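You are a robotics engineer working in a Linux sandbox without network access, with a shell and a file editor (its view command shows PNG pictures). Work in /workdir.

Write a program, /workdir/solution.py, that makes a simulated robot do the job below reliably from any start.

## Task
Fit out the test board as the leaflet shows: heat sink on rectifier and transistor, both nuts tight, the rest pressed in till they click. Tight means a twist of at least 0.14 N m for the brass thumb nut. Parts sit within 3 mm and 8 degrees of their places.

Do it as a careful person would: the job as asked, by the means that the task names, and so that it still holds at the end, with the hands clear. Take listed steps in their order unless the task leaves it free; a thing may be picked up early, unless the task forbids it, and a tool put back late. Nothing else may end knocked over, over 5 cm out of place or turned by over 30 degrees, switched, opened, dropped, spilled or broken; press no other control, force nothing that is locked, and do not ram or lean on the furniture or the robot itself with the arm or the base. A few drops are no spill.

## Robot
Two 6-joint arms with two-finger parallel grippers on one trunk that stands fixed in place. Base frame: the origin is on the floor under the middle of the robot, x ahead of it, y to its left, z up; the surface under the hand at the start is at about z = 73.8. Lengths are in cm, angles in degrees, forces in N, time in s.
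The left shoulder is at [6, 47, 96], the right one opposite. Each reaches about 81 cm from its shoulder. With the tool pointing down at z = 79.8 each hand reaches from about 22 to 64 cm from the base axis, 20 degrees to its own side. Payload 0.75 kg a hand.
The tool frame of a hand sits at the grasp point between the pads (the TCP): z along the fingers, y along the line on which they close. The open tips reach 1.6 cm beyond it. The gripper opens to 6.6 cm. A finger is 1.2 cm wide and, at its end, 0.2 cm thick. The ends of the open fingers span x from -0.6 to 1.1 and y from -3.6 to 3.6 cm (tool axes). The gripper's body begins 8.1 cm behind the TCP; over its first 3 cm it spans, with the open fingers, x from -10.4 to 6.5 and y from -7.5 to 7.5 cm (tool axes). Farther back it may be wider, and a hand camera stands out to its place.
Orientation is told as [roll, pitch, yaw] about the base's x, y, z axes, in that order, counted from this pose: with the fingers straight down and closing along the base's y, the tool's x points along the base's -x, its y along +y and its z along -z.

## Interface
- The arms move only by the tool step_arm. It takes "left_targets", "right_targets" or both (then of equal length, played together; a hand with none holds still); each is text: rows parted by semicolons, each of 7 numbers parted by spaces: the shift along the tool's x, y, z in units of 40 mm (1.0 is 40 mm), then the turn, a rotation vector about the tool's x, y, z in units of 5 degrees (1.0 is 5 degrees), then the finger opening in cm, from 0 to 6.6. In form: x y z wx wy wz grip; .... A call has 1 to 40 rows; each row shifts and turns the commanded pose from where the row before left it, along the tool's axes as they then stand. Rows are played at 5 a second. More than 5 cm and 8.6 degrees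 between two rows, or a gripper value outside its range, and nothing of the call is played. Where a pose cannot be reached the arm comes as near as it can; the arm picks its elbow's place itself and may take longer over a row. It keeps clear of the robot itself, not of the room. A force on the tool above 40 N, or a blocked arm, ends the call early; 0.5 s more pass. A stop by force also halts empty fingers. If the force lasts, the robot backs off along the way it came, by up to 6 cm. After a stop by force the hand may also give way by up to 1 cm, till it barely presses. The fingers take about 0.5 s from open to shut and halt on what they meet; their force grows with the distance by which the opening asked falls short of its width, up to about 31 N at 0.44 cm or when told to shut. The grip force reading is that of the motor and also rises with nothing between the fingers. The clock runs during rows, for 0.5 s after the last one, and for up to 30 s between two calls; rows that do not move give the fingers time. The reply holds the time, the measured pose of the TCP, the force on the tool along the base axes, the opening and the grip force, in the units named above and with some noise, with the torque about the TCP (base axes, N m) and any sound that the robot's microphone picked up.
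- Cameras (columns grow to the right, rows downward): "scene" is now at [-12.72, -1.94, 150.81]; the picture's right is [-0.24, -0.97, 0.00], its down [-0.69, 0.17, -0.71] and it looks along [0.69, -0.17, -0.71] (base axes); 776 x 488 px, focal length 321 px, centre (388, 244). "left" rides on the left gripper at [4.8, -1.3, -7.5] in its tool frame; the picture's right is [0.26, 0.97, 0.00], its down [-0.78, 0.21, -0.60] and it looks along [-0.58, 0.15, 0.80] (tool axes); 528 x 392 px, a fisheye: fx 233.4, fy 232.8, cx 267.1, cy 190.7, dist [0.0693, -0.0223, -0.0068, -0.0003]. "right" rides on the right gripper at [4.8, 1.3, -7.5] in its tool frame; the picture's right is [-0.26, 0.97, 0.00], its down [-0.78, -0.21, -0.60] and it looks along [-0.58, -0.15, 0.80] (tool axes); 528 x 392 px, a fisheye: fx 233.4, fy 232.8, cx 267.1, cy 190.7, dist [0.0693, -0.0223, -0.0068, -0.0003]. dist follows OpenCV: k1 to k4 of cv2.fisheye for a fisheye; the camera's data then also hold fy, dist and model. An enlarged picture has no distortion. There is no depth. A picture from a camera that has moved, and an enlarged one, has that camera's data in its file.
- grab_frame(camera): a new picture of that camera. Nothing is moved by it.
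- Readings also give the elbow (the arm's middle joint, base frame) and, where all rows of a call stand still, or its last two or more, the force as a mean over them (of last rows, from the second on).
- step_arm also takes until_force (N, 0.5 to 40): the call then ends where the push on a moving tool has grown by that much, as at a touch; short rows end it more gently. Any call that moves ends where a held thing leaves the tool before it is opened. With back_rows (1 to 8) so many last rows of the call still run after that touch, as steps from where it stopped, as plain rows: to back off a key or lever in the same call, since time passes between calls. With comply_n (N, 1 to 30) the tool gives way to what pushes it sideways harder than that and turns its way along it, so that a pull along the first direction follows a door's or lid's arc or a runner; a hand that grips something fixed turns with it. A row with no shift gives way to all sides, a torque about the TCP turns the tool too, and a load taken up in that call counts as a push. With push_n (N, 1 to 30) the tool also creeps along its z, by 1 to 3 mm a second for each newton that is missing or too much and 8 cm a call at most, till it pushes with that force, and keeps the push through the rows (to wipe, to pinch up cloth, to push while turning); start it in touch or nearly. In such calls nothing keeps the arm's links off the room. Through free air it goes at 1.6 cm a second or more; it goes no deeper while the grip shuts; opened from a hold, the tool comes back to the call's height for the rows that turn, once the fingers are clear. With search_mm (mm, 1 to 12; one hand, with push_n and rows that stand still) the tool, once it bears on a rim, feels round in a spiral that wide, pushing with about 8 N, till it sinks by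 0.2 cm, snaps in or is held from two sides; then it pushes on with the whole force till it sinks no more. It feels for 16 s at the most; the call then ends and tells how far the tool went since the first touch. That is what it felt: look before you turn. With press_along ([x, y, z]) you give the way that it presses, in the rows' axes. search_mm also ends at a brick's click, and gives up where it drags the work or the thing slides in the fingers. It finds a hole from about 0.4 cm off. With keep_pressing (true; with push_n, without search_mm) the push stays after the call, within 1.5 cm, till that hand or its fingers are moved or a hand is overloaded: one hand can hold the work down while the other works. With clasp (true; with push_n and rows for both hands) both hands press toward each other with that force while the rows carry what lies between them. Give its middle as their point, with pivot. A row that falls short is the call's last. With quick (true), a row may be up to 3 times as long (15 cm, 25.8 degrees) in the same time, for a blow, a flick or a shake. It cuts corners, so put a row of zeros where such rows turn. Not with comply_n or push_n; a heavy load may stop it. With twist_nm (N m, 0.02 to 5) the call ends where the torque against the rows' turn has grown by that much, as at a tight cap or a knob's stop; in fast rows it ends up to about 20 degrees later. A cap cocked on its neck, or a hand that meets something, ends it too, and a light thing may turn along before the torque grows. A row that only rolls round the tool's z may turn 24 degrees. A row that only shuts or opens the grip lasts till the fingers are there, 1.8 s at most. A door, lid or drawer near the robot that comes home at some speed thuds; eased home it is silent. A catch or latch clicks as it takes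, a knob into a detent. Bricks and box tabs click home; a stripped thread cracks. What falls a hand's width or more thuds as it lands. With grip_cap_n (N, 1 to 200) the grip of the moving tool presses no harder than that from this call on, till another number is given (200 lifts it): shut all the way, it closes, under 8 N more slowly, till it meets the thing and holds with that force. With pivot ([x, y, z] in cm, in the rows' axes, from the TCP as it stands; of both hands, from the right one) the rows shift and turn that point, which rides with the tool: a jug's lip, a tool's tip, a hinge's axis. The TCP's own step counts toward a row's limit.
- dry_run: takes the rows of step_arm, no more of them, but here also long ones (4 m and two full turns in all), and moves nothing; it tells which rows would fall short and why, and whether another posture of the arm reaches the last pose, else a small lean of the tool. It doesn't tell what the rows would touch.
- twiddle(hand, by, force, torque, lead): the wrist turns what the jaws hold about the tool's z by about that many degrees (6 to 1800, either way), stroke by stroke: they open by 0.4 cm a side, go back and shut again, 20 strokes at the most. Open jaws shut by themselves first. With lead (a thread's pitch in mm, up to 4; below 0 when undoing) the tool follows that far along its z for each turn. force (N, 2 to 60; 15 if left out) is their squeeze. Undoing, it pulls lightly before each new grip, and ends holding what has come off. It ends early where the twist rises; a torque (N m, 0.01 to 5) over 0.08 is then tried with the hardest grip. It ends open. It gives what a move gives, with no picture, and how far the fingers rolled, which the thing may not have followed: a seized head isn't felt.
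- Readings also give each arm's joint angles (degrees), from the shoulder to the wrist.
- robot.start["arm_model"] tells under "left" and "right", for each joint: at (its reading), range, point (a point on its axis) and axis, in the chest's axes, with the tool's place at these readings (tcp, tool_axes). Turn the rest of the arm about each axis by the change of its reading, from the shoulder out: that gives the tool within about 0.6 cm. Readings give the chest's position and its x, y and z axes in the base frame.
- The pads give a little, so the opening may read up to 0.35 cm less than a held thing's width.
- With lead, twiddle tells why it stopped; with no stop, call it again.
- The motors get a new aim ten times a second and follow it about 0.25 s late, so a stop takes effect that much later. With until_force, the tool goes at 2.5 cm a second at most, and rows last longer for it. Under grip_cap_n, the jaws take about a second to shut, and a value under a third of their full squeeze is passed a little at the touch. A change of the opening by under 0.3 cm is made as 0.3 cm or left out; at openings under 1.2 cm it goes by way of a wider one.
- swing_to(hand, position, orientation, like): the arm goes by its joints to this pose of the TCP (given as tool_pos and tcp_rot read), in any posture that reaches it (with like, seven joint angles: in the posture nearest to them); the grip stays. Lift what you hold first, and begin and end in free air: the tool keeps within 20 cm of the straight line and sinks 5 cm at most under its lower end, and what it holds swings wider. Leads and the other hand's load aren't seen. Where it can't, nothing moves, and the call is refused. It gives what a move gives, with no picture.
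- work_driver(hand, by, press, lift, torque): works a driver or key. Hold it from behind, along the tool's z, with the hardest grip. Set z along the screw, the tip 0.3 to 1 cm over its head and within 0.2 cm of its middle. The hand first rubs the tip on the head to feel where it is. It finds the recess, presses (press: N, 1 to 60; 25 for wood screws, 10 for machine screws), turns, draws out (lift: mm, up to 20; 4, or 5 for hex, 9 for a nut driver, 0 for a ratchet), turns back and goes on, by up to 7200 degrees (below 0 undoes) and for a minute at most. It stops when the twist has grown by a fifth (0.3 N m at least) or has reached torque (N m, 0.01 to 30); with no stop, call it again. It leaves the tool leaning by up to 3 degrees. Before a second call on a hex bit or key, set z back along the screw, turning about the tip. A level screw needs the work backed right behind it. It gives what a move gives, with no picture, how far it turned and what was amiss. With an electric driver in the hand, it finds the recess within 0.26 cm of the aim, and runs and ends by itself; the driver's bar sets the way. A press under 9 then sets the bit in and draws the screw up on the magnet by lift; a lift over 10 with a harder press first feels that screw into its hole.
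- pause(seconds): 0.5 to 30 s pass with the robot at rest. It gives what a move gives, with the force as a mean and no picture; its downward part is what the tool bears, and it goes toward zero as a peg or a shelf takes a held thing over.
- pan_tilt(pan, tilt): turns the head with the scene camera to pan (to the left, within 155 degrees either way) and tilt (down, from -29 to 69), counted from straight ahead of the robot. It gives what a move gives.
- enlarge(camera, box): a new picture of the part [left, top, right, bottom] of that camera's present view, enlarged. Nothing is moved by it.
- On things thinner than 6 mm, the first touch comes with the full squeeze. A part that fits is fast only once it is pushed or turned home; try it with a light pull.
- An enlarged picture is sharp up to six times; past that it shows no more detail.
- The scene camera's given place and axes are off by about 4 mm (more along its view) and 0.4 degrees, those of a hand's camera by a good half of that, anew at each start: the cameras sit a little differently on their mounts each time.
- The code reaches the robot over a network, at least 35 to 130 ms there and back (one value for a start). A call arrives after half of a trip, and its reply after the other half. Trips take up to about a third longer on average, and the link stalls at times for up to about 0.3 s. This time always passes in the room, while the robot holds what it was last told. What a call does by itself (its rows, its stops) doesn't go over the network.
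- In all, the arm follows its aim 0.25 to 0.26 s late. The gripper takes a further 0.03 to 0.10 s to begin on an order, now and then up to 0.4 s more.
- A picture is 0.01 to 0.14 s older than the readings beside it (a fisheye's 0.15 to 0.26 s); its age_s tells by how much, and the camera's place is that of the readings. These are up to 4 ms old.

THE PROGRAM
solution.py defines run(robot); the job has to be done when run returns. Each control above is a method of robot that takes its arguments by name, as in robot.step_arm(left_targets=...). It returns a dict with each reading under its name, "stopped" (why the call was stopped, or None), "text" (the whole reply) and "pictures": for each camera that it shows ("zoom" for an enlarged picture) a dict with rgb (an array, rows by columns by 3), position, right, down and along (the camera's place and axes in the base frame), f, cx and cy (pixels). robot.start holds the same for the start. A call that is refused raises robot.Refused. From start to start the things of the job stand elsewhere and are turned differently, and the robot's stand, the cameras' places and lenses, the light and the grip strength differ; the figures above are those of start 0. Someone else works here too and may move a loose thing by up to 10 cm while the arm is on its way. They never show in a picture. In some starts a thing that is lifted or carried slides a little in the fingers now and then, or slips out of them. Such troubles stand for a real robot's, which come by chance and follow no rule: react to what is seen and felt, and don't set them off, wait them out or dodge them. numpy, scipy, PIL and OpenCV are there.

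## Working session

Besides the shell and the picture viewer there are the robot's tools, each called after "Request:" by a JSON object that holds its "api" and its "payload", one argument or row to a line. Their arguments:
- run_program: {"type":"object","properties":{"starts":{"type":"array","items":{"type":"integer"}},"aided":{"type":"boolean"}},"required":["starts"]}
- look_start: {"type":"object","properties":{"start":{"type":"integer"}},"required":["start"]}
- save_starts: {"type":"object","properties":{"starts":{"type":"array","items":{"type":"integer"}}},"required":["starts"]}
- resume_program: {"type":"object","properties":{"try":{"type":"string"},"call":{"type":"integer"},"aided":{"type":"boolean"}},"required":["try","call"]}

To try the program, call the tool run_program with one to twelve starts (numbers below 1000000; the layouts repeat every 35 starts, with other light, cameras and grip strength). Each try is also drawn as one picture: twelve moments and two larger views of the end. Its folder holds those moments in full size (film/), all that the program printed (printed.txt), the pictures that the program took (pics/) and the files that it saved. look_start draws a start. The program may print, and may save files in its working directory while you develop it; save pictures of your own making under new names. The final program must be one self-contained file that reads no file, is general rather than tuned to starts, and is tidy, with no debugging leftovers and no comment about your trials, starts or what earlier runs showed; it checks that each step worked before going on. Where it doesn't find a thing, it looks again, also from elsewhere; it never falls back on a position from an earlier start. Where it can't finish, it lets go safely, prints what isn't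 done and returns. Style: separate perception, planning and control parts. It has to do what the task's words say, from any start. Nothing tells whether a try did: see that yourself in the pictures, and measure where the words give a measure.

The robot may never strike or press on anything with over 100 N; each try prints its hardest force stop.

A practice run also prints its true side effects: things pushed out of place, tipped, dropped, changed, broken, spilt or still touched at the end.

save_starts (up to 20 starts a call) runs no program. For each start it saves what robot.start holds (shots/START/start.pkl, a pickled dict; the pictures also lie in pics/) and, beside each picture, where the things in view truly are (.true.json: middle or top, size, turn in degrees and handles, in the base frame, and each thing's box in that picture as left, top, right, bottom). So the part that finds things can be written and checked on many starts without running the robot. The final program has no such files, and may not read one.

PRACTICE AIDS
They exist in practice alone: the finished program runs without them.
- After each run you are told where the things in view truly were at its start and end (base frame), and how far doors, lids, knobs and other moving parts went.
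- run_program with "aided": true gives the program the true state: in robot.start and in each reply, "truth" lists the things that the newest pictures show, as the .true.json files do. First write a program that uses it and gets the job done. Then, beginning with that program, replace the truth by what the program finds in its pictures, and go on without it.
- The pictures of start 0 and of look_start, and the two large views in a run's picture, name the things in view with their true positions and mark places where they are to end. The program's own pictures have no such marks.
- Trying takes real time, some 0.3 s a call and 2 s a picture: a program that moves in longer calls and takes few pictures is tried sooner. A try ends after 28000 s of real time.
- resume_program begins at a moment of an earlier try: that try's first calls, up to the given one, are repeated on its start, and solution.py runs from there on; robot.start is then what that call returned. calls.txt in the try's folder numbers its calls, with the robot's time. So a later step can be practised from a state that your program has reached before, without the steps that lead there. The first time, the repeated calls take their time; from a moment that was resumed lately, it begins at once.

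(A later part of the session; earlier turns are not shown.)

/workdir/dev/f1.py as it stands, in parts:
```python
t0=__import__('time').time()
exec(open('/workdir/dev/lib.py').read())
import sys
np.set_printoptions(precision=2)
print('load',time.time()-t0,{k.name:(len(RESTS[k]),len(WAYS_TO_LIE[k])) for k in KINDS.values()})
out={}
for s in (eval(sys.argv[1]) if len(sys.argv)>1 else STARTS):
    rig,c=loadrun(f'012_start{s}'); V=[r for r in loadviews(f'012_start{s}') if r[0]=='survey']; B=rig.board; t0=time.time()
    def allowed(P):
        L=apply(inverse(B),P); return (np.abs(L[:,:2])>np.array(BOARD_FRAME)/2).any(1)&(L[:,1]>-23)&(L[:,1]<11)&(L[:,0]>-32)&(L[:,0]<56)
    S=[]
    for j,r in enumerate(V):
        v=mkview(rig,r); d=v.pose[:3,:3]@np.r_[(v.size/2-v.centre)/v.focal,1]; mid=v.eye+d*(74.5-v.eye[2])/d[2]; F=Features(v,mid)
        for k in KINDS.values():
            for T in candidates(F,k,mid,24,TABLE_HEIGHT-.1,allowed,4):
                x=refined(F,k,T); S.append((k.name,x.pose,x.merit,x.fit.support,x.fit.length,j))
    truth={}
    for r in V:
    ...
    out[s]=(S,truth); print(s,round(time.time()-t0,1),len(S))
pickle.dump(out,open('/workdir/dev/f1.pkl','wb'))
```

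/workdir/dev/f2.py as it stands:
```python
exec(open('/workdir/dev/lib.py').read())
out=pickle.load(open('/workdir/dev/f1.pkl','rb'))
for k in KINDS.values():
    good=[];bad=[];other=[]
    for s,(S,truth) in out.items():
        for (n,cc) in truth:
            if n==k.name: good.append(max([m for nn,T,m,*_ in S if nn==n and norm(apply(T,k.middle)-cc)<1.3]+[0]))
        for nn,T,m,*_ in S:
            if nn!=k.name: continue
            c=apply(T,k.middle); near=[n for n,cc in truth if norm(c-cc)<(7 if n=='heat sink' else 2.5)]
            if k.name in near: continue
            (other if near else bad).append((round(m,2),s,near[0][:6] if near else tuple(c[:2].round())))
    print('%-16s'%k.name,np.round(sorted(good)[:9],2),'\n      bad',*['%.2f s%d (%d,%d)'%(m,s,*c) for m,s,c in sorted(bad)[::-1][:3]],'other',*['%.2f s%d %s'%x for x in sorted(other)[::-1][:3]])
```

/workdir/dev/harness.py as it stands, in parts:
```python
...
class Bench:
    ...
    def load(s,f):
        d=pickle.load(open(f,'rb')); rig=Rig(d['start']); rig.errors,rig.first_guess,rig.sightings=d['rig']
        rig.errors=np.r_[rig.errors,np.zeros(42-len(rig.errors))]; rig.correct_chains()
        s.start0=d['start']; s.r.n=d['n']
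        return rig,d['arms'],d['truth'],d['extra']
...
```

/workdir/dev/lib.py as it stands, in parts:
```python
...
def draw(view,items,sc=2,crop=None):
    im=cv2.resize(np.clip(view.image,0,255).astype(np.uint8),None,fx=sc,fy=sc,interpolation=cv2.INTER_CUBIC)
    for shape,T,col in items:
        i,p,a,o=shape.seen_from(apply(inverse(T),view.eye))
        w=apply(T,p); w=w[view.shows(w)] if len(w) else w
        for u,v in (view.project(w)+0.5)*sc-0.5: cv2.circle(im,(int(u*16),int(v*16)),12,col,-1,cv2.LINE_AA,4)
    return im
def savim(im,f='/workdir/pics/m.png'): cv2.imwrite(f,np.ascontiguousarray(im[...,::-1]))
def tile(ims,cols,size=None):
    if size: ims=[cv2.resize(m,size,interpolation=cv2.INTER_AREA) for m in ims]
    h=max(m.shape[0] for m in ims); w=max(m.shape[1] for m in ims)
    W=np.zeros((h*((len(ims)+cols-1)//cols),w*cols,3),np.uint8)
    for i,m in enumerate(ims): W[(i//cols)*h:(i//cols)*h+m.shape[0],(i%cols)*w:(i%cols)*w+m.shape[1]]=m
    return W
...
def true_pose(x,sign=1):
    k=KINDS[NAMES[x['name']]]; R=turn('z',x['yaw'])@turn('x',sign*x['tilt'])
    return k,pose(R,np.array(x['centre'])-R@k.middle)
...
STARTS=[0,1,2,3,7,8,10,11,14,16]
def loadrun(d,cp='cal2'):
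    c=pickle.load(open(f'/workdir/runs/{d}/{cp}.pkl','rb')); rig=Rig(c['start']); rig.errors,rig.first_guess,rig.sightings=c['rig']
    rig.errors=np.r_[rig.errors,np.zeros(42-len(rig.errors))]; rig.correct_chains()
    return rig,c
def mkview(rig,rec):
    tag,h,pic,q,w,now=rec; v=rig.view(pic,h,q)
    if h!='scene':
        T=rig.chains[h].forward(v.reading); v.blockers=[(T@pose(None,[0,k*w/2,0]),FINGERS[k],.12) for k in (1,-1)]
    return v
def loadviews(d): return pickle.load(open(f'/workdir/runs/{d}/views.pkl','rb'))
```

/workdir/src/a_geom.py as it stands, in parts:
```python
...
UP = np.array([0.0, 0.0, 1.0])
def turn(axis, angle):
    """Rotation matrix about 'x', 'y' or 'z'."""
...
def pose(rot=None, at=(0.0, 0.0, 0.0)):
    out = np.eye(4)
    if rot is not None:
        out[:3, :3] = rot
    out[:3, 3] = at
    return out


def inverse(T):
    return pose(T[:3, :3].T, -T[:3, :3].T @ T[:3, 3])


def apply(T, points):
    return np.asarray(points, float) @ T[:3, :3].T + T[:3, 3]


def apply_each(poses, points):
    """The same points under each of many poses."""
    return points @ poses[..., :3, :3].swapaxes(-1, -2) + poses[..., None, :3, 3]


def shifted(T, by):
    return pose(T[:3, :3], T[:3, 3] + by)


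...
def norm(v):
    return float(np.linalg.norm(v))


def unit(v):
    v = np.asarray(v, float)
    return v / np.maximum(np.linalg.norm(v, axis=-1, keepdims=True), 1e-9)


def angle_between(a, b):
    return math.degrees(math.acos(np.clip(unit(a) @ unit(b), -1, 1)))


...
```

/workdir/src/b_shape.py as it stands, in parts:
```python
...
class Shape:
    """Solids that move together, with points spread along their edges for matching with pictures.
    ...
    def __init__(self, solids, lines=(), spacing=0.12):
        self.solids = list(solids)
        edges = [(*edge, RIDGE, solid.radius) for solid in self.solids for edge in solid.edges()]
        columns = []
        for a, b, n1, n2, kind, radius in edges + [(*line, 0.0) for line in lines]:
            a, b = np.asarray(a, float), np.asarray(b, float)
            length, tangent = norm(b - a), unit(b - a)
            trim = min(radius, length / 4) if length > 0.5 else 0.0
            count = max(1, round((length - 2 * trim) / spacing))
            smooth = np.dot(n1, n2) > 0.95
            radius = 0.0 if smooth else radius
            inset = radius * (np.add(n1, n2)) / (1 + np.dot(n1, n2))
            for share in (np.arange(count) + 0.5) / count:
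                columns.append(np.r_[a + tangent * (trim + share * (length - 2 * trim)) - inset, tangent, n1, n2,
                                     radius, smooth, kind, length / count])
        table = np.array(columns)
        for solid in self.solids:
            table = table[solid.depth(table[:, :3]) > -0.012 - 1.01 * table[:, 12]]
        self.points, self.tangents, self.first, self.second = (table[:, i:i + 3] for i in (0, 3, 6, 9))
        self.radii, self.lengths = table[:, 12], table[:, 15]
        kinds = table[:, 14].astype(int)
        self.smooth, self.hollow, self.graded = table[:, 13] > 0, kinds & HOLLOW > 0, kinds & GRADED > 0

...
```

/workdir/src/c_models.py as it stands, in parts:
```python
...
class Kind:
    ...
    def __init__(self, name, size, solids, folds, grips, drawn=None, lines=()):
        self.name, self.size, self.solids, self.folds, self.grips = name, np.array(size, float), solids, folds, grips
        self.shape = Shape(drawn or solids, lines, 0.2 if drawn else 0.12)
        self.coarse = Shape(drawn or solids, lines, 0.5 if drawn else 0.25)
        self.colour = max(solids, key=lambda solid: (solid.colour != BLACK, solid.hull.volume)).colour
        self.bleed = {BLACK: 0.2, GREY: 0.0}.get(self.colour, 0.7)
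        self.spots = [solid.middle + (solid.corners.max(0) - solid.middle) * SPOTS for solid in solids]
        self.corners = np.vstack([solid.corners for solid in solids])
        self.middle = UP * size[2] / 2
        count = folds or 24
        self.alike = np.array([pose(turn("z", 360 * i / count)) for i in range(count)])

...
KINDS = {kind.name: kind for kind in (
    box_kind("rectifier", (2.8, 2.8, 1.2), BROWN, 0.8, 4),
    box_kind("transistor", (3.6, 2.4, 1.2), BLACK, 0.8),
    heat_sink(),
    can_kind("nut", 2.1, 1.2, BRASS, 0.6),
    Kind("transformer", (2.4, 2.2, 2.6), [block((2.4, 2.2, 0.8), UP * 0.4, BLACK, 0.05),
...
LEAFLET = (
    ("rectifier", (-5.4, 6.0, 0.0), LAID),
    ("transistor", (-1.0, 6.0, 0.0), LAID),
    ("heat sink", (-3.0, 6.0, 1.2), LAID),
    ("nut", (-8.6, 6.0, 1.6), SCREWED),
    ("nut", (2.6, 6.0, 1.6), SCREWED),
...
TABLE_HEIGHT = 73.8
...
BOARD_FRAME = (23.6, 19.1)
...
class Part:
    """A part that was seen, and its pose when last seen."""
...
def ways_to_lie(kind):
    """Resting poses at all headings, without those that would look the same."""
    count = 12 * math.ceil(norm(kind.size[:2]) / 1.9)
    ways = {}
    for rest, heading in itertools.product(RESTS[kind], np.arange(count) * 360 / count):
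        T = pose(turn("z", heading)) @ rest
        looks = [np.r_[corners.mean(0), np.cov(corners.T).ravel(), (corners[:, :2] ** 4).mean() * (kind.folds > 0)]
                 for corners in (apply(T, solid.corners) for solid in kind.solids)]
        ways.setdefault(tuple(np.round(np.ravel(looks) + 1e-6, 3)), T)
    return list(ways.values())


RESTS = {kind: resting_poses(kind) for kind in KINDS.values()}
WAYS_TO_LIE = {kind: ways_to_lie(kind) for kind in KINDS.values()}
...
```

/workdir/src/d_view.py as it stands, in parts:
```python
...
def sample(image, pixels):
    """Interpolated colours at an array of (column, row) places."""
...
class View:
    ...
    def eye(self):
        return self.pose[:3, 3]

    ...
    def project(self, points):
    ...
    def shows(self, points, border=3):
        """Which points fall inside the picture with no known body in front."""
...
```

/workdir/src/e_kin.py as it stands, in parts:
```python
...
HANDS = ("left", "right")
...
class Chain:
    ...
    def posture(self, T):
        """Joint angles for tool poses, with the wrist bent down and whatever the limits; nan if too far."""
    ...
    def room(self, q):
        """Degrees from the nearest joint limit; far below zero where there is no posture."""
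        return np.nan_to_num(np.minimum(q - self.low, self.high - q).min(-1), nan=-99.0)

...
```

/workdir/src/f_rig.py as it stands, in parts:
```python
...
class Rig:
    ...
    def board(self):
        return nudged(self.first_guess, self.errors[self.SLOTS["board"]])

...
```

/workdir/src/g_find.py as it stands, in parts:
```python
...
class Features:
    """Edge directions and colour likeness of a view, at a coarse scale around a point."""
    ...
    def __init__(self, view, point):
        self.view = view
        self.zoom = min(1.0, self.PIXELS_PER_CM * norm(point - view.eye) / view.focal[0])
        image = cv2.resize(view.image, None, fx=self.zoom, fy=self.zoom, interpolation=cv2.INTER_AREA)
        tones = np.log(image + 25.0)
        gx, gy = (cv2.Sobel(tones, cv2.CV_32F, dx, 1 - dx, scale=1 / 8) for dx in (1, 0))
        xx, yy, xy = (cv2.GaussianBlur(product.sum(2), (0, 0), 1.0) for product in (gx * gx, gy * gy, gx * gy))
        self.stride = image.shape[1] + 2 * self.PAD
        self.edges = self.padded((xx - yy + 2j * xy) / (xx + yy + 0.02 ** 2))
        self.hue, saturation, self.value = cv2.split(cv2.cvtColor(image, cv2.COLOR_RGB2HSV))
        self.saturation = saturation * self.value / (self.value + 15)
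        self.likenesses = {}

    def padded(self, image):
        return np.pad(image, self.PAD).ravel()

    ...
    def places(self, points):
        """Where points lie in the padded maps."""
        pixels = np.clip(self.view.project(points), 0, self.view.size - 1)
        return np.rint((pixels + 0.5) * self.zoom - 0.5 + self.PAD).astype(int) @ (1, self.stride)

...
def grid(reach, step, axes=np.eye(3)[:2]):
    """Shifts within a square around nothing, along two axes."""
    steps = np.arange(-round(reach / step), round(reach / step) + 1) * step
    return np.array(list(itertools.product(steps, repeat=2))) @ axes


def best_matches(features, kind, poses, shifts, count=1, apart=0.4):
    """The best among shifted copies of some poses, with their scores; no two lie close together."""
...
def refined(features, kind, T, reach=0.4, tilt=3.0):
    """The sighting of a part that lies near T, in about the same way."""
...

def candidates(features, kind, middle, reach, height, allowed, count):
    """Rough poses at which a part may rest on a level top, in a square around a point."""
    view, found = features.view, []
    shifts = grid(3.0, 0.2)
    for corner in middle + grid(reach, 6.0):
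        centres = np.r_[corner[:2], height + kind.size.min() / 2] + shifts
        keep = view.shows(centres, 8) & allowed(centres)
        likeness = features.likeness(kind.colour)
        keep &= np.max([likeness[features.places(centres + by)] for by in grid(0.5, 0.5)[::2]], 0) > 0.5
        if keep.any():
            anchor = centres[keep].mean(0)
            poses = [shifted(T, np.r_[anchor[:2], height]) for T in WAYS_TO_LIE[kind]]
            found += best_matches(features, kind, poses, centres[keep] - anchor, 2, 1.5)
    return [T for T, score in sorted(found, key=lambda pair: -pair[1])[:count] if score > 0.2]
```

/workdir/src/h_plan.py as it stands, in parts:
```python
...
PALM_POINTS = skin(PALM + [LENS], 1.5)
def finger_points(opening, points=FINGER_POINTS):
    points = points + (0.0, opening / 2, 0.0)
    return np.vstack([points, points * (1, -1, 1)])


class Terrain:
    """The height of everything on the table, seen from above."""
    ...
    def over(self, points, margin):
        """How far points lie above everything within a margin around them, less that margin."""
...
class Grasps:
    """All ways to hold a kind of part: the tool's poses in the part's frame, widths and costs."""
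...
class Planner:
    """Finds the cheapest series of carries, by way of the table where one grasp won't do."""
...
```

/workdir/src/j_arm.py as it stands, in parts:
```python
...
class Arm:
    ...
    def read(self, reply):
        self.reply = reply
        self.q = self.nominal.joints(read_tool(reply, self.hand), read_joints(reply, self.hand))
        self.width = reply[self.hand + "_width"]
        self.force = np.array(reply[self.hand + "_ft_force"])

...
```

```bash
cd /workdir && python3 - <<'E'
p='/workdir/src/g_find.py'; s=open(p).read()
a=s.index("def candidates(")
s=s[:a]+'''def candidates(features, kind, spots, height, anyhow):
    """Rough poses, with their scores, at which a part may rest on a level top near some spots."""
    centres = np.c_[spots, np.full(len(spots), height + kind.size.min() / 2)]
    likeness = features.likeness(kind.colour)
    keep = np.max([likeness[features.places(centres + by)] for by in grid(0.5, 0.5)[::2]], 0) > 0.5
    keep &= features.busy[features.places(centres)] > 0.05
    if not keep.any():
        return []
    anchor = centres[keep].mean(0)
    poses = [shifted(T, np.r_[anchor[:2], height]) for T, usual in WAYS_TO_LIE[kind] if usual or anyhow]
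    return best_matches(features, kind, poses, centres[keep] - anchor, 3, 1.5)


def search_area(views, kind, low, high, allowed, count, height=TABLE_HEIGHT - 0.1, anyhow=False):
    """The best sightings of a kind of part between two corners on the table, at the allowed spots."""
    found = []
    for window in itertools.product(*(np.array_split(np.arange(a, b, 0.22), math.ceil((b - a) / 10))
                                      for a, b in zip(low, high))):
        spots = np.stack(np.meshgrid(*window), -1).reshape(-1, 2)
        spots = spots[allowed(spots)]
        above = np.c_[spots, np.full(len(spots), height + 1.0)]
        view = max(views, key=lambda view: sum(view.shows(above[::23], border).sum() for border in (5, 25, 50)))
        spots = spots[view.shows(above, 8)]
        if len(spots):
            found += [(score, T, view) for T, score in candidates(view.features, kind, spots, height, anyhow)]
    sightings, tried = [], []
    for score, T, view in sorted(found, key=lambda entry: -entry[0]):
        centre = apply(T, kind.middle)
        if score > 0.15 and len(tried) < count and all(norm(centre - other) > 1.2 for other in tried):
            tried.append(centre)
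            sightings.append(refined(view.features, kind, T))
    return sightings
'''
s=s.replace('''        self.edges = self.padded((xx - yy + 2j * xy) / (xx + yy + 0.02 ** 2))
''','''        edges = (xx - yy + 2j * xy) / (xx + yy + 0.02 ** 2)
        self.edges, self.busy = self.padded(edges), self.padded(cv2.blur(np.abs(edges) ** 2, (71, 71)))
''')
open(p,'w').write(s)
p='/workdir/src/c_models.py'; s=open(p).read()
s=s.replace('''without those that would look the same."""''','''without those that would look the same, and whether each is a usual one."""''')
s=s.replace("ways.setdefault(tuple(np.round(np.ravel(looks) + 1e-6, 3)), T)","usual = rest[2, 2] > 0.9 or rest is RESTS[kind][0]\n        ways.setdefault(tuple(np.round(np.ravel(looks) + 1e-6, 3)), (T, usual))")
s=s.replace("self.coarse = Shape(drawn or solids, lines, 0.5 if drawn else 0.25)","self.coarse = Shape(solids, lines, 0.3 if drawn else 0.25)")
open(p,'w').write(s)
p='/workdir/src/b_shape.py'; s=open(p).read()
s=s.replace('''        for solid in self.solids:
            keep[keep] = ~solid''','''        for solid in self.solids if len(self.solids) > 1 else ():
            keep[keep] = ~solid''')
open(p,'w').write(s)
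p='/workdir/dev/f1.py'; s=open(p).read()
a=s.index("    def allowed"); b=s.index("    truth={}")
s=s[:a]+'''    def allowed(P):
        L=apply(inverse(B),np.c_[P,P[:,0]*0]); return (np.abs(L[:,:2])>np.array(BOARD_FRAME)/2).any(1)
    S=[]; views=[]
    for j,r in enumerate(V):
        v=mkview(rig,r); v.features=Features(v,B[:3,3]-[7,10,0]); views.append(v)
    for k in KINDS.values():
        for x in search_area(views,k,B[:2,3]+[-22,-52],B[:2,3]+[7,31],allowed,6): S.append((k.name,x.pose,x.merit,x.fit.support,x.fit.length))
'''+s[b:]
s=s.replace("{k.name:(len(RESTS[k]),len(WAYS_TO_LIE[k])) for k in KINDS.values()}","[sum(u for _,u in WAYS_TO_LIE[k]) for k in KINDS.values()]")
open(p,'w').write(s)
E
export OMP_NUM_THREADS=1 OPENBLAS_NUM_THREADS=1; timeout 500 python3 dev/f1.py && python3 dev/f2.py
```

```text
load 0.7091245651245117 [np.int64(5), np.int64(18), np.int64(48), np.int64(1), np.int64(36), np.int64(36), np.int64(36), np.int64(36), np.int64(7), np.int64(13), np.int64(24), np.int64(24), np.int64(13), np.int64(72), np.int64(24)]
0 7.4 73
1 7.7 74
2 8.3 78
3 7.5 78
7 7.6 72
8 7.5 74
10 7.7 77
11 7.2 74
14 7.2 74
16 7.2 75
rectifier        [0.48 0.57 0.58 0.64 0.67 0.67 0.68 0.72 0.76] 
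      bad 0.15 s16 (51,-13) 0.13 s0 (57,-23) 0.12 s14 (35,31) other 0.23 s8 transf 0.22 s3 choke 0.21 s16 choke
transistor       [0.55 0.56 0.63 0.68 0.7  0.72 0.73 0.74 0.76] 
      bad 0.22 s0 (58,18) 0.21 s7 (46,28) 0.20 s14 (47,13) other 0.69 s7 black  0.66 s0 black  0.61 s16 black 
heat sink        [0.55 0.56 0.57 0.57 0.59 0.6  0.61 0.62 0.63] 
      bad 0.10 s7 (46,-4) 0.09 s14 (41,14) 0.09 s0 (51,18) other 0.09 s0 grey c
nut              [0.64] 
      bad 0.71 s0 (37,31) 0.70 s3 (47,27) 0.70 s1 (49,24) other 0.25 s2 transf 0.24 s3 choke 0.24 s0 choke
transformer      [0.43 0.45 0.5  0.55 0.58 0.59 0.59 0.64 0.67] 
      bad 0.18 s10 (36,-26) 0.16 s14 (30,4) 0.15 s16 (41,38) other 0.25 s8 choke 0.23 s10 choke 0.21 s2 choke
grey capacitor   [0.68 0.7  0.75 0.75 0.76 0.77 0.78 0.79 0.82] 
      bad 0.28 s7 (27,-26) 0.26 s14 (28,-41) 0.26 s7 (27,-34) other 0.48 s16 black  0.42 s14 heat s 0.42 s8 heat s
black capacitor  [0.   0.47 0.56 0.67 0.68 0.7  0.73 0.74 0.74] 
      bad 0.23 s0 (58,-8) 0.23 s0 (57,-9) 0.22 s14 (47,13) other 0.56 s1 transi 0.54 s11 transi 0.53 s14 transi
choke            [0.44 0.48 0.51 0.51 0.54 0.55 0.56 0.59 0.62] 
      bad 0.14 s7 (43,-27) 0.12 s8 (39,11) 0.11 s10 (24,-2) other 0.27 s10 transf 0.25 s7 transf 0.22 s11 transf
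purple can       [0.39 0.43 0.44 0.46 0.51 0.54 0.54 0.56 0.57] 
      bad other
blue can         [0.43 0.45 0.48 0.48 0.53 0.54 0.58 0.6  0.63] 
      bad other 0.25 s16 contro 0.25 s8 contro 0.20 s14 contro
relay            [0.45 0.5  0.52 0.54 0.57 0.59 0.71 0.71 0.77] 
      bad other
yellow capacitor [0.5  0.51 0.76 0.81 0.81 0.82 0.84 0.87 0.89] 
      bad 0.18 s10 (36,-27) 0.18 s7 (29,28) 0.17 s1 (45,17) other 0.19 s3 choke 0.19 s1 choke 0.19 s0 choke
buzzer           [0.55 0.68 0.78 0.8  0.83 0.83 0.84 0.86 0.88] 
      bad 0.27 s10 (50,-56) 0.25 s7 (23,45) 0.24 s2 (61,-13) other 0.37 s16 transf 0.29 s2 choke 0.28 s16 transi
control card     [0.39 0.41 0.42 0.43 0.44 0.45 0.46 0.47 0.47] 
      bad 0.05 s8 (53,-31) 0.04 s2 (48,-20) 0.03 s3 (45,-13) other 0.07 s8 blue c 0.07 s7 blue c 0.06 s10 blue c
fuse carrier     [0.47 0.6  0.65 0.66 0.75 0.82 0.85 0.86 0.88] 
      bad 0.22 s16 (51,-13) 0.21 s2 (48,30) 0.20 s7 (45,-14) other 0.21 s3 buzzer
```

```bash
cd /workdir && cat >> src/g_find.py <<'E'


def marking(view, kind, T, normal):
    """How much print or lid a face of a part shows, and how squarely and sharply the view sees that face."""
    axis = int(np.abs(normal).argmax())
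    spans = kind.size * ((0.75, 0.55, 0.6) if kind.folds else (0.45, 0.45, 0.45))
    steps = [np.arange(-span / 2, span / 2, 0.04) for span in np.delete(spans, axis)]
    plane = np.stack(np.meshgrid(*steps), -1) @ np.delete(np.eye(3), axis, 0)
    points = apply(T, plane + kind.middle + normal * kind.size / 2)
    ray = view.eye - points.mean((0, 1))
    facing = unit(ray) @ T[:3, :3] @ normal
    if facing < 0.15 or view.shows(points[::3, ::3].reshape(-1, 3)).mean() < 0.9:
        return 0.0, 0.0
    sharpness = facing * view.focal[0] / norm(ray)
    if kind.lid:
        return 1 - view.features.likeness(kind.colour)[view.features.places(points)].mean(), sharpness
    tones = cv2.GaussianBlur(np.log(sample(view.image, view.project(points)) + 25.0), (0, 0), 0.8)
    return np.sqrt(((tones - cv2.GaussianBlur(tones, (0, 0), 4.0)) ** 2).mean()), sharpness
E
python3 - <<'E'
p='/workdir/src/c_models.py'; s=open(p).read()
s=s.replace("        self.bleed =","        self.lid = name.endswith(\"can\")\n        self.bleed =")
open(p,'w').write(s)
E
cat > dev/f3.py <<'E'
exec(open('/workdir/dev/lib.py').read())
np.set_printoptions(precision=2)
out=pickle.load(open('/workdir/dev/f1.pkl','rb')); res={}; marks={}; worst=[]
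for s in STARTS:
    rig,c=loadrun(f'012_start{s}'); S,truth=out[s]; V=loadviews(f'012_start{s}')
    SV=[mkview(rig,r) for r in V if r[0]=='survey']
    for v in SV: v.features=Features(v,rig.board[:3,3]-[7,10,0])
    def note(v,k,T,x,tag):
        if k.name in ('heat sink','choke','control card','transformer','nut'): return
        if T[:3,2]@true_pose(x)[1][:3,2]<0: T=T@pose(turn('x',180),k.middle*2)
        for nm,n in (('top',UP),('bot',-UP),('side',np.array([0,1.,0])),('side',np.array([0,-1.,0]))):
            if nm=='side' and not k.folds: continue
            m,sh=marking(v,k,T,n)
            if sh: marks.setdefault((k.name,tag,nm),[]).append((m,sh))
    for (n,cc),x in truth.items():
        k=KINDS[n]; l=[(m,T) for nn,T,m,*_ in S if nn==n and norm(apply(T,k.middle)-cc)<1.3]
        if not l: continue
        T=max(l,key=lambda x:x[0])[1]; P=apply(T,k.middle)
        v=min(SV,key=lambda v:norm(v.project(P)-v.size/2)); note(v,k,T,x,'far')
        for j,r in enumerate(V):
            if r[0]!='part '+n or not any(norm(np.subtract(y['centre'],cc))<.3 for y in r[5]): continue
            v=mkview(rig,r)
            if norm(v.project(P)-v.size/2)>170 or norm(P-v.eye)>20: continue
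            v.features=Features(v,P); t0=time.time(); a=refined(v.features,k,T,1.0); a=refined(v.features,k,a.pose,.2)
            low=apply(a.pose,k.corners)[:,2].min()
            res.setdefault(n,[]).append(np.r_[a.merit,a.centre-P,low-x['foot_top_z'][0],abs(angle_between(a.pose[:3,2],true_pose(x)[1][:3,2])-90)-90]); note(v,k,a.pose,x,'near'); worst.append((a.merit,s,j,n,a.pose))
for n,l in res.items():
    l=np.array(l); print('%-16s'%n,np.sort(l[:,0])[:5],'d',l[:,1:4].std(0),'low %.2f %.2f'%(l[:,4].mean(),l[:,4].std()),'ang',np.sort(-l[:,5])[-4:].round())
for key in sorted(marks):
    l=np.array(marks[key]); o=np.argsort(l[:,0]); o=o[:4] if key[2]=='top' else o[-4:]
    print(*key,len(l),*['%.3f/%d'%tuple(l[i]) for i in o])
worst.sort(key=lambda x:x[0]); ims=[]
for m,s,j,n,T in worst[:12]:
    rig,c=loadrun(f'012_start{s}'); v=mkview(rig,loadviews(f'012_start{s}')[j]); im=draw(v,[(KINDS[n].shape,T,(255,0,0))],.75); cv2.putText(im,'%d %d %.2f'%(s,j,m),(4,14),0,.5,(255,255,0)); ims.append(im)
savim(tile(ims,4))
E
export OMP_NUM_THREADS=1 OPENBLAS_NUM_THREADS=1; time python3 dev/f3.py
```

```text
transistor       [0.14 0.42 0.62 0.63 0.68] d [0.13 0.2  0.09] low -0.14 0.08 ang [1. 1. 1. 1.]
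heat sink        [0.49 0.49 0.52 0.52 0.53] d [0.11 0.13 0.15] low -0.08 0.10 ang [1. 1. 1. 2.]
choke            [0.42 0.48 0.51 0.53 0.54] d [0.11 0.1  0.06] low 0.09 0.09 ang [3. 4. 4. 5.]
black capacitor  [0.32 0.46 0.62 0.64 0.66] d [0.09 0.08 0.1 ] low -0.17 0.15 ang [4. 5. 7. 9.]
grey capacitor   [0.38 0.49 0.56 0.56 0.58] d [0.13 0.11 0.13] low -0.03 0.08 ang [1. 1. 1. 1.]
transformer      [0.25 0.36 0.66 0.68 0.69] d [0.18 0.1  0.09] low -0.22 0.08 ang [ 1.  1. 86. 88.]
yellow capacitor [0.41 0.79 0.79 0.8  0.8 ] d [0.09 0.1  0.05] low -0.10 0.06 ang [1. 1. 1. 2.]
relay            [0.35 0.58 0.64 0.65 0.74] d [0.1  0.08 0.05] low -0.08 0.14 ang [ 2.  3.  4. 73.]
blue can         [0.13 0.38 0.43 0.45 0.48] d [0.16 0.1  0.09] low -0.02 0.08 ang [90. 90. 90. 90.]
purple can       [0.17 0.22 0.23 0.4  0.4 ] d [0.11 0.07 0.1 ] low -0.04 0.10 ang [90. 90. 90. 90.]
fuse carrier     [0.59 0.69 0.71 0.76 0.88] d [0.1  0.13 0.12] low -0.10 0.09 ang [1. 1. 2. 6.]
control card     [0.19 0.41 0.44 0.54 0.56] d [0.07 0.07 0.13] low 0.20 0.07 ang [1. 1. 1. 1.]
buzzer           [0.21 0.51 0.66 0.73 0.75] d [0.11 0.11 0.04] low -0.10 0.11 ang [ 3.  3.  3. 76.]
nut              [0.75] d [0. 0. 0.] low -0.19 0.00 ang [2.]
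rectifier        [0.75] d [0. 0. 0.] low 0.02 0.00 ang [8.]
black capacitor far bot 10 0.010/6 0.015/6 0.016/9 0.021/7
black capacitor far side 19 0.009/17 0.009/15 0.010/15 0.014/16
black capacitor far top 5 0.026/3 0.035/4 0.048/4 0.057/8
black capacitor near bot 4 0.011/44 0.013/9 0.014/45 0.020/42
black capacitor near side 18 0.010/62 0.010/62 0.011/63 0.011/53
black capacitor near top 7 0.060/10 0.073/15 0.100/14 0.108/39
blue can far bot 6 1.000/11 1.000/11 1.000/10 1.000/11
blue can far top 12 0.002/8 0.279/12 0.285/9 0.347/11
blue can near top 3 0.051/57 0.929/16 1.000/11
buzzer far top 10 0.022/12 0.138/16 0.148/15 0.148/16
buzzer near bot 1 0.043/16
buzzer near top 9 0.077/63 0.086/62 0.107/67 0.111/59
fuse carrier far bot 4 0.014/11 0.015/10 0.017/10 0.020/5
fuse carrier far side 10 0.004/17 0.005/13 0.006/15 0.009/14
fuse carrier far top 3 0.076/4 0.128/9 0.218/11
fuse carrier near bot 5 0.010/49 0.012/48 0.015/50 0.015/53
fuse carrier near side 9 0.006/36 0.009/28 0.010/35 0.011/34
fuse carrier near top 2 0.198/44 0.263/57
grey capacitor far bot 4 0.008/12 0.010/6 0.011/3 0.013/6
grey capacitor far side 10 0.003/13 0.003/15 0.004/18 0.005/13
grey capacitor far top 3 0.018/3 0.031/8 0.037/6
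grey capacitor near bot 6 0.008/39 0.008/40 0.009/36 0.011/38
grey capacitor near side 9 0.008/23 0.008/22 0.009/21 0.012/32
grey capacitor near top 3 0.049/38 0.108/39 0.136/42
purple can far bot 4 0.967/3 1.000/11 1.000/4 1.000/10
purple can far top 2 0.604/8 1.000/3
rectifier far side 7 0.017/3 0.021/10 0.060/11 0.062/11
rectifier far top 10 0.111/17 0.119/12 0.119/14 0.122/15
rectifier near top 1 0.173/59
relay far side 7 0.010/6 0.012/10 0.016/11 0.055/12
relay far top 10 0.061/15 0.062/14 0.070/15 0.073/17
relay near side 2 0.009/36 0.072/55
relay near top 10 0.015/41 0.119/77 0.122/74 0.126/75
transistor far side 7 0.014/3 0.015/12 0.019/8 0.020/4
transistor far top 9 0.150/13 0.167/12 0.177/14 0.177/18
transistor near top 9 0.116/50 0.154/48 0.169/52 0.184/50
yellow capacitor far bot 5 0.011/10 0.012/10 0.015/7 0.017/8
yellow capacitor far side 10 0.004/18 0.005/16 0.006/16 0.009/18
yellow capacitor far top 2 0.060/7 0.102/10
yellow capacitor near bot 3 0.011/49 0.014/51 0.014/51
yellow capacitor near side 9 0.009/58 0.011/33 0.015/73 0.016/34
yellow capacitor near top 5 0.051/20 0.062/14 0.100/21 0.126/57
real	0m13.305s
user	0m12.516s
sys	0m0.659s
```

View /workdir/pics/m.png

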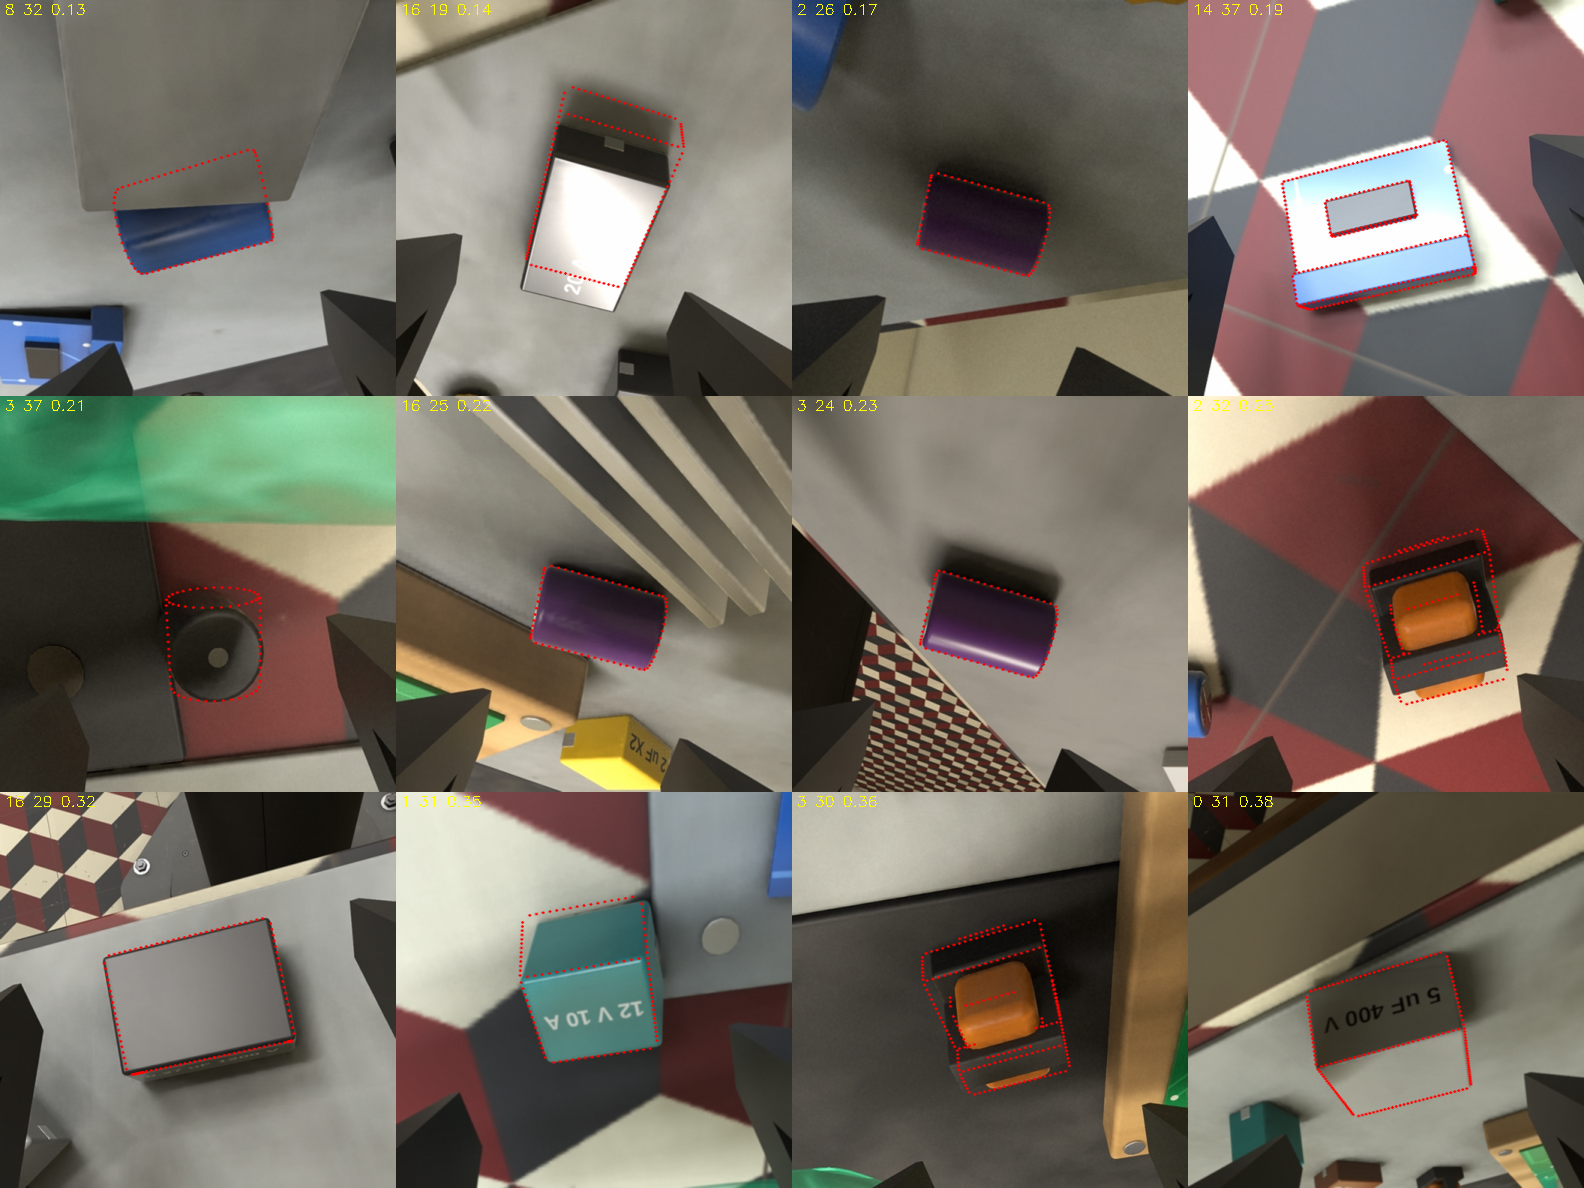

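```bash
cd /workdir && cat > /tmp/t.py <<'E'
exec(open('/workdir/dev/lib.py').read())
np.set_printoptions(precision=1)
rig,c=loadrun('012_start2'); ch=rig.nominal['left']; print(ch.upper,ch.fore,ch.hand,ch.crank,ch.low,ch.high, np.array(c['start']['arm_model']['left']['range']).T)
for s in (2,8):
    rig,c=loadrun(f'012_start{s}'); pl=Planner(rig); B=rig.board; done=[]
    for name,at,fix in LEAFLET[:13]:
        k=KINDS[name]; G=pl.grasps.setdefault(k,Grasps(k)); goal=B@pose(None,at); ter=Terrain(B,done)
        tools=(goal@k.alike[:,None]@G.tools).reshape(-1,4,4); W=np.tile(G.widths,len(k.alike)); C=np.tile(G.costs,len(k.alike))
        lean=np.degrees(np.arccos(-tools[:,2,2])); room=np.max([rig.chains[h].room(rig.chains[h].posture(tools)) for h in HANDS],0)
        out=[]
        for diag in (0,1):
            m=np.flatnonzero((room>-3)&(lean<66)&((C>1)==diag))
            if not len(m): out.append('-'); continue
            fc=np.array([ter.over(apply(tools[i],finger_points(W[i]+.5)),0).min() for i in m]); pc=ter.over(apply_each(tools[m],PALM_POINTS),0.3).min(1)+.3
            ok=(fc>0)&(pc>0); i=np.argmax(np.where(ok,room[m],-50+np.minimum(fc,pc)))
            out.append('room %.1f lean %d finger %.2f palm %.2f'%(room[m][i],lean[m][i],fc[i],pc[i]))
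        print(s,'%-16s'%name,' | '.join(out)); done.append(Part(k,goal))
E
python3 /tmp/t.py
```

```text
30.58618805931854 30.002848198129456 19.974631410867136 11.221487358972723 [-175.  -104.    15.2 -150.     8.  -175. ] [175.  70. 178. 150. 126. 175.] [[-175. -104.    0.    2. -175. -105. -175.]
 [ 175.   70.    0.  178.  175.  126.  175.]]
2 rectifier        room -2.3 lean 55 finger 0.03 palm 0.57 | room -2.3 lean 35 finger -0.53 palm 4.61
2 transistor       - | room -3.0 lean 45 finger -0.17 palm 2.33
2 heat sink        - | room 6.6 lean 50 finger 0.92 palm 3.16
2 nut              room 12.1 lean 45 finger 0.23 palm 4.20 | -
2 nut              room 5.2 lean 60 finger 0.18 palm 1.06 | -
2 transformer      room 11.4 lean 50 finger 0.62 palm 2.84 | -
2 grey capacitor   room 2.0 lean 55 finger 0.70 palm 1.03 | room 9.6 lean 40 finger 0.12 palm 4.67
2 black capacitor  room 2.0 lean 55 finger 0.55 palm 1.91 | room 11.5 lean 50 finger 0.57 palm 2.21
2 black capacitor  room 11.5 lean 50 finger 0.57 palm 2.79 | room 15.4 lean 35 finger 0.64 palm 6.21
2 choke            room 3.8 lean 55 finger 0.37 palm 2.11 | room 10.6 lean 45 finger 0.78 palm 4.30
2 purple can       room 20.4 lean 40 finger 0.37 palm 4.64 | -
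2 blue can         room 17.6 lean 45 finger 0.52 palm 4.46 | -
2 blue can         room 14.4 lean 45 finger 0.54 palm 4.46 | -
8 rectifier        - | room 0.5 lean 55 finger 0.03 palm 0.57
8 transistor       - | room 2.2 lean 40 finger -0.96 palm 3.30
8 heat sink        - | room 5.9 lean 50 finger 0.98 palm 3.16
8 nut              room 8.2 lean 45 finger 0.23 palm 4.19 | -
8 nut              room 11.4 lean 45 finger 0.23 palm 3.73 | -
8 transformer      room 19.2 lean 45 finger 0.64 palm 3.72 | -
8 grey capacitor   room 12.7 lean 50 finger 0.72 palm 2.94 | room 16.8 lean 35 finger 0.60 palm 5.51
8 black capacitor  room 3.0 lean 55 finger 0.55 palm 1.91 | room 5.9 lean 55 finger 0.55 palm 0.87
8 black capacitor  room 4.7 lean 55 finger 0.55 palm 1.91 | room 12.2 lean 45 finger 0.59 palm 3.67
8 choke            room 13.3 lean 50 finger 0.15 palm 1.20 | room 14.8 lean 35 finger 1.39 palm 6.11
8 purple can       room 24.0 lean 25 finger 0.45 palm 8.44 | -
8 blue can         room 21.5 lean 30 finger 0.62 palm 7.45 | -
8 blue can         room 19.1 lean 35 finger 0.03 palm 5.94 | -
```

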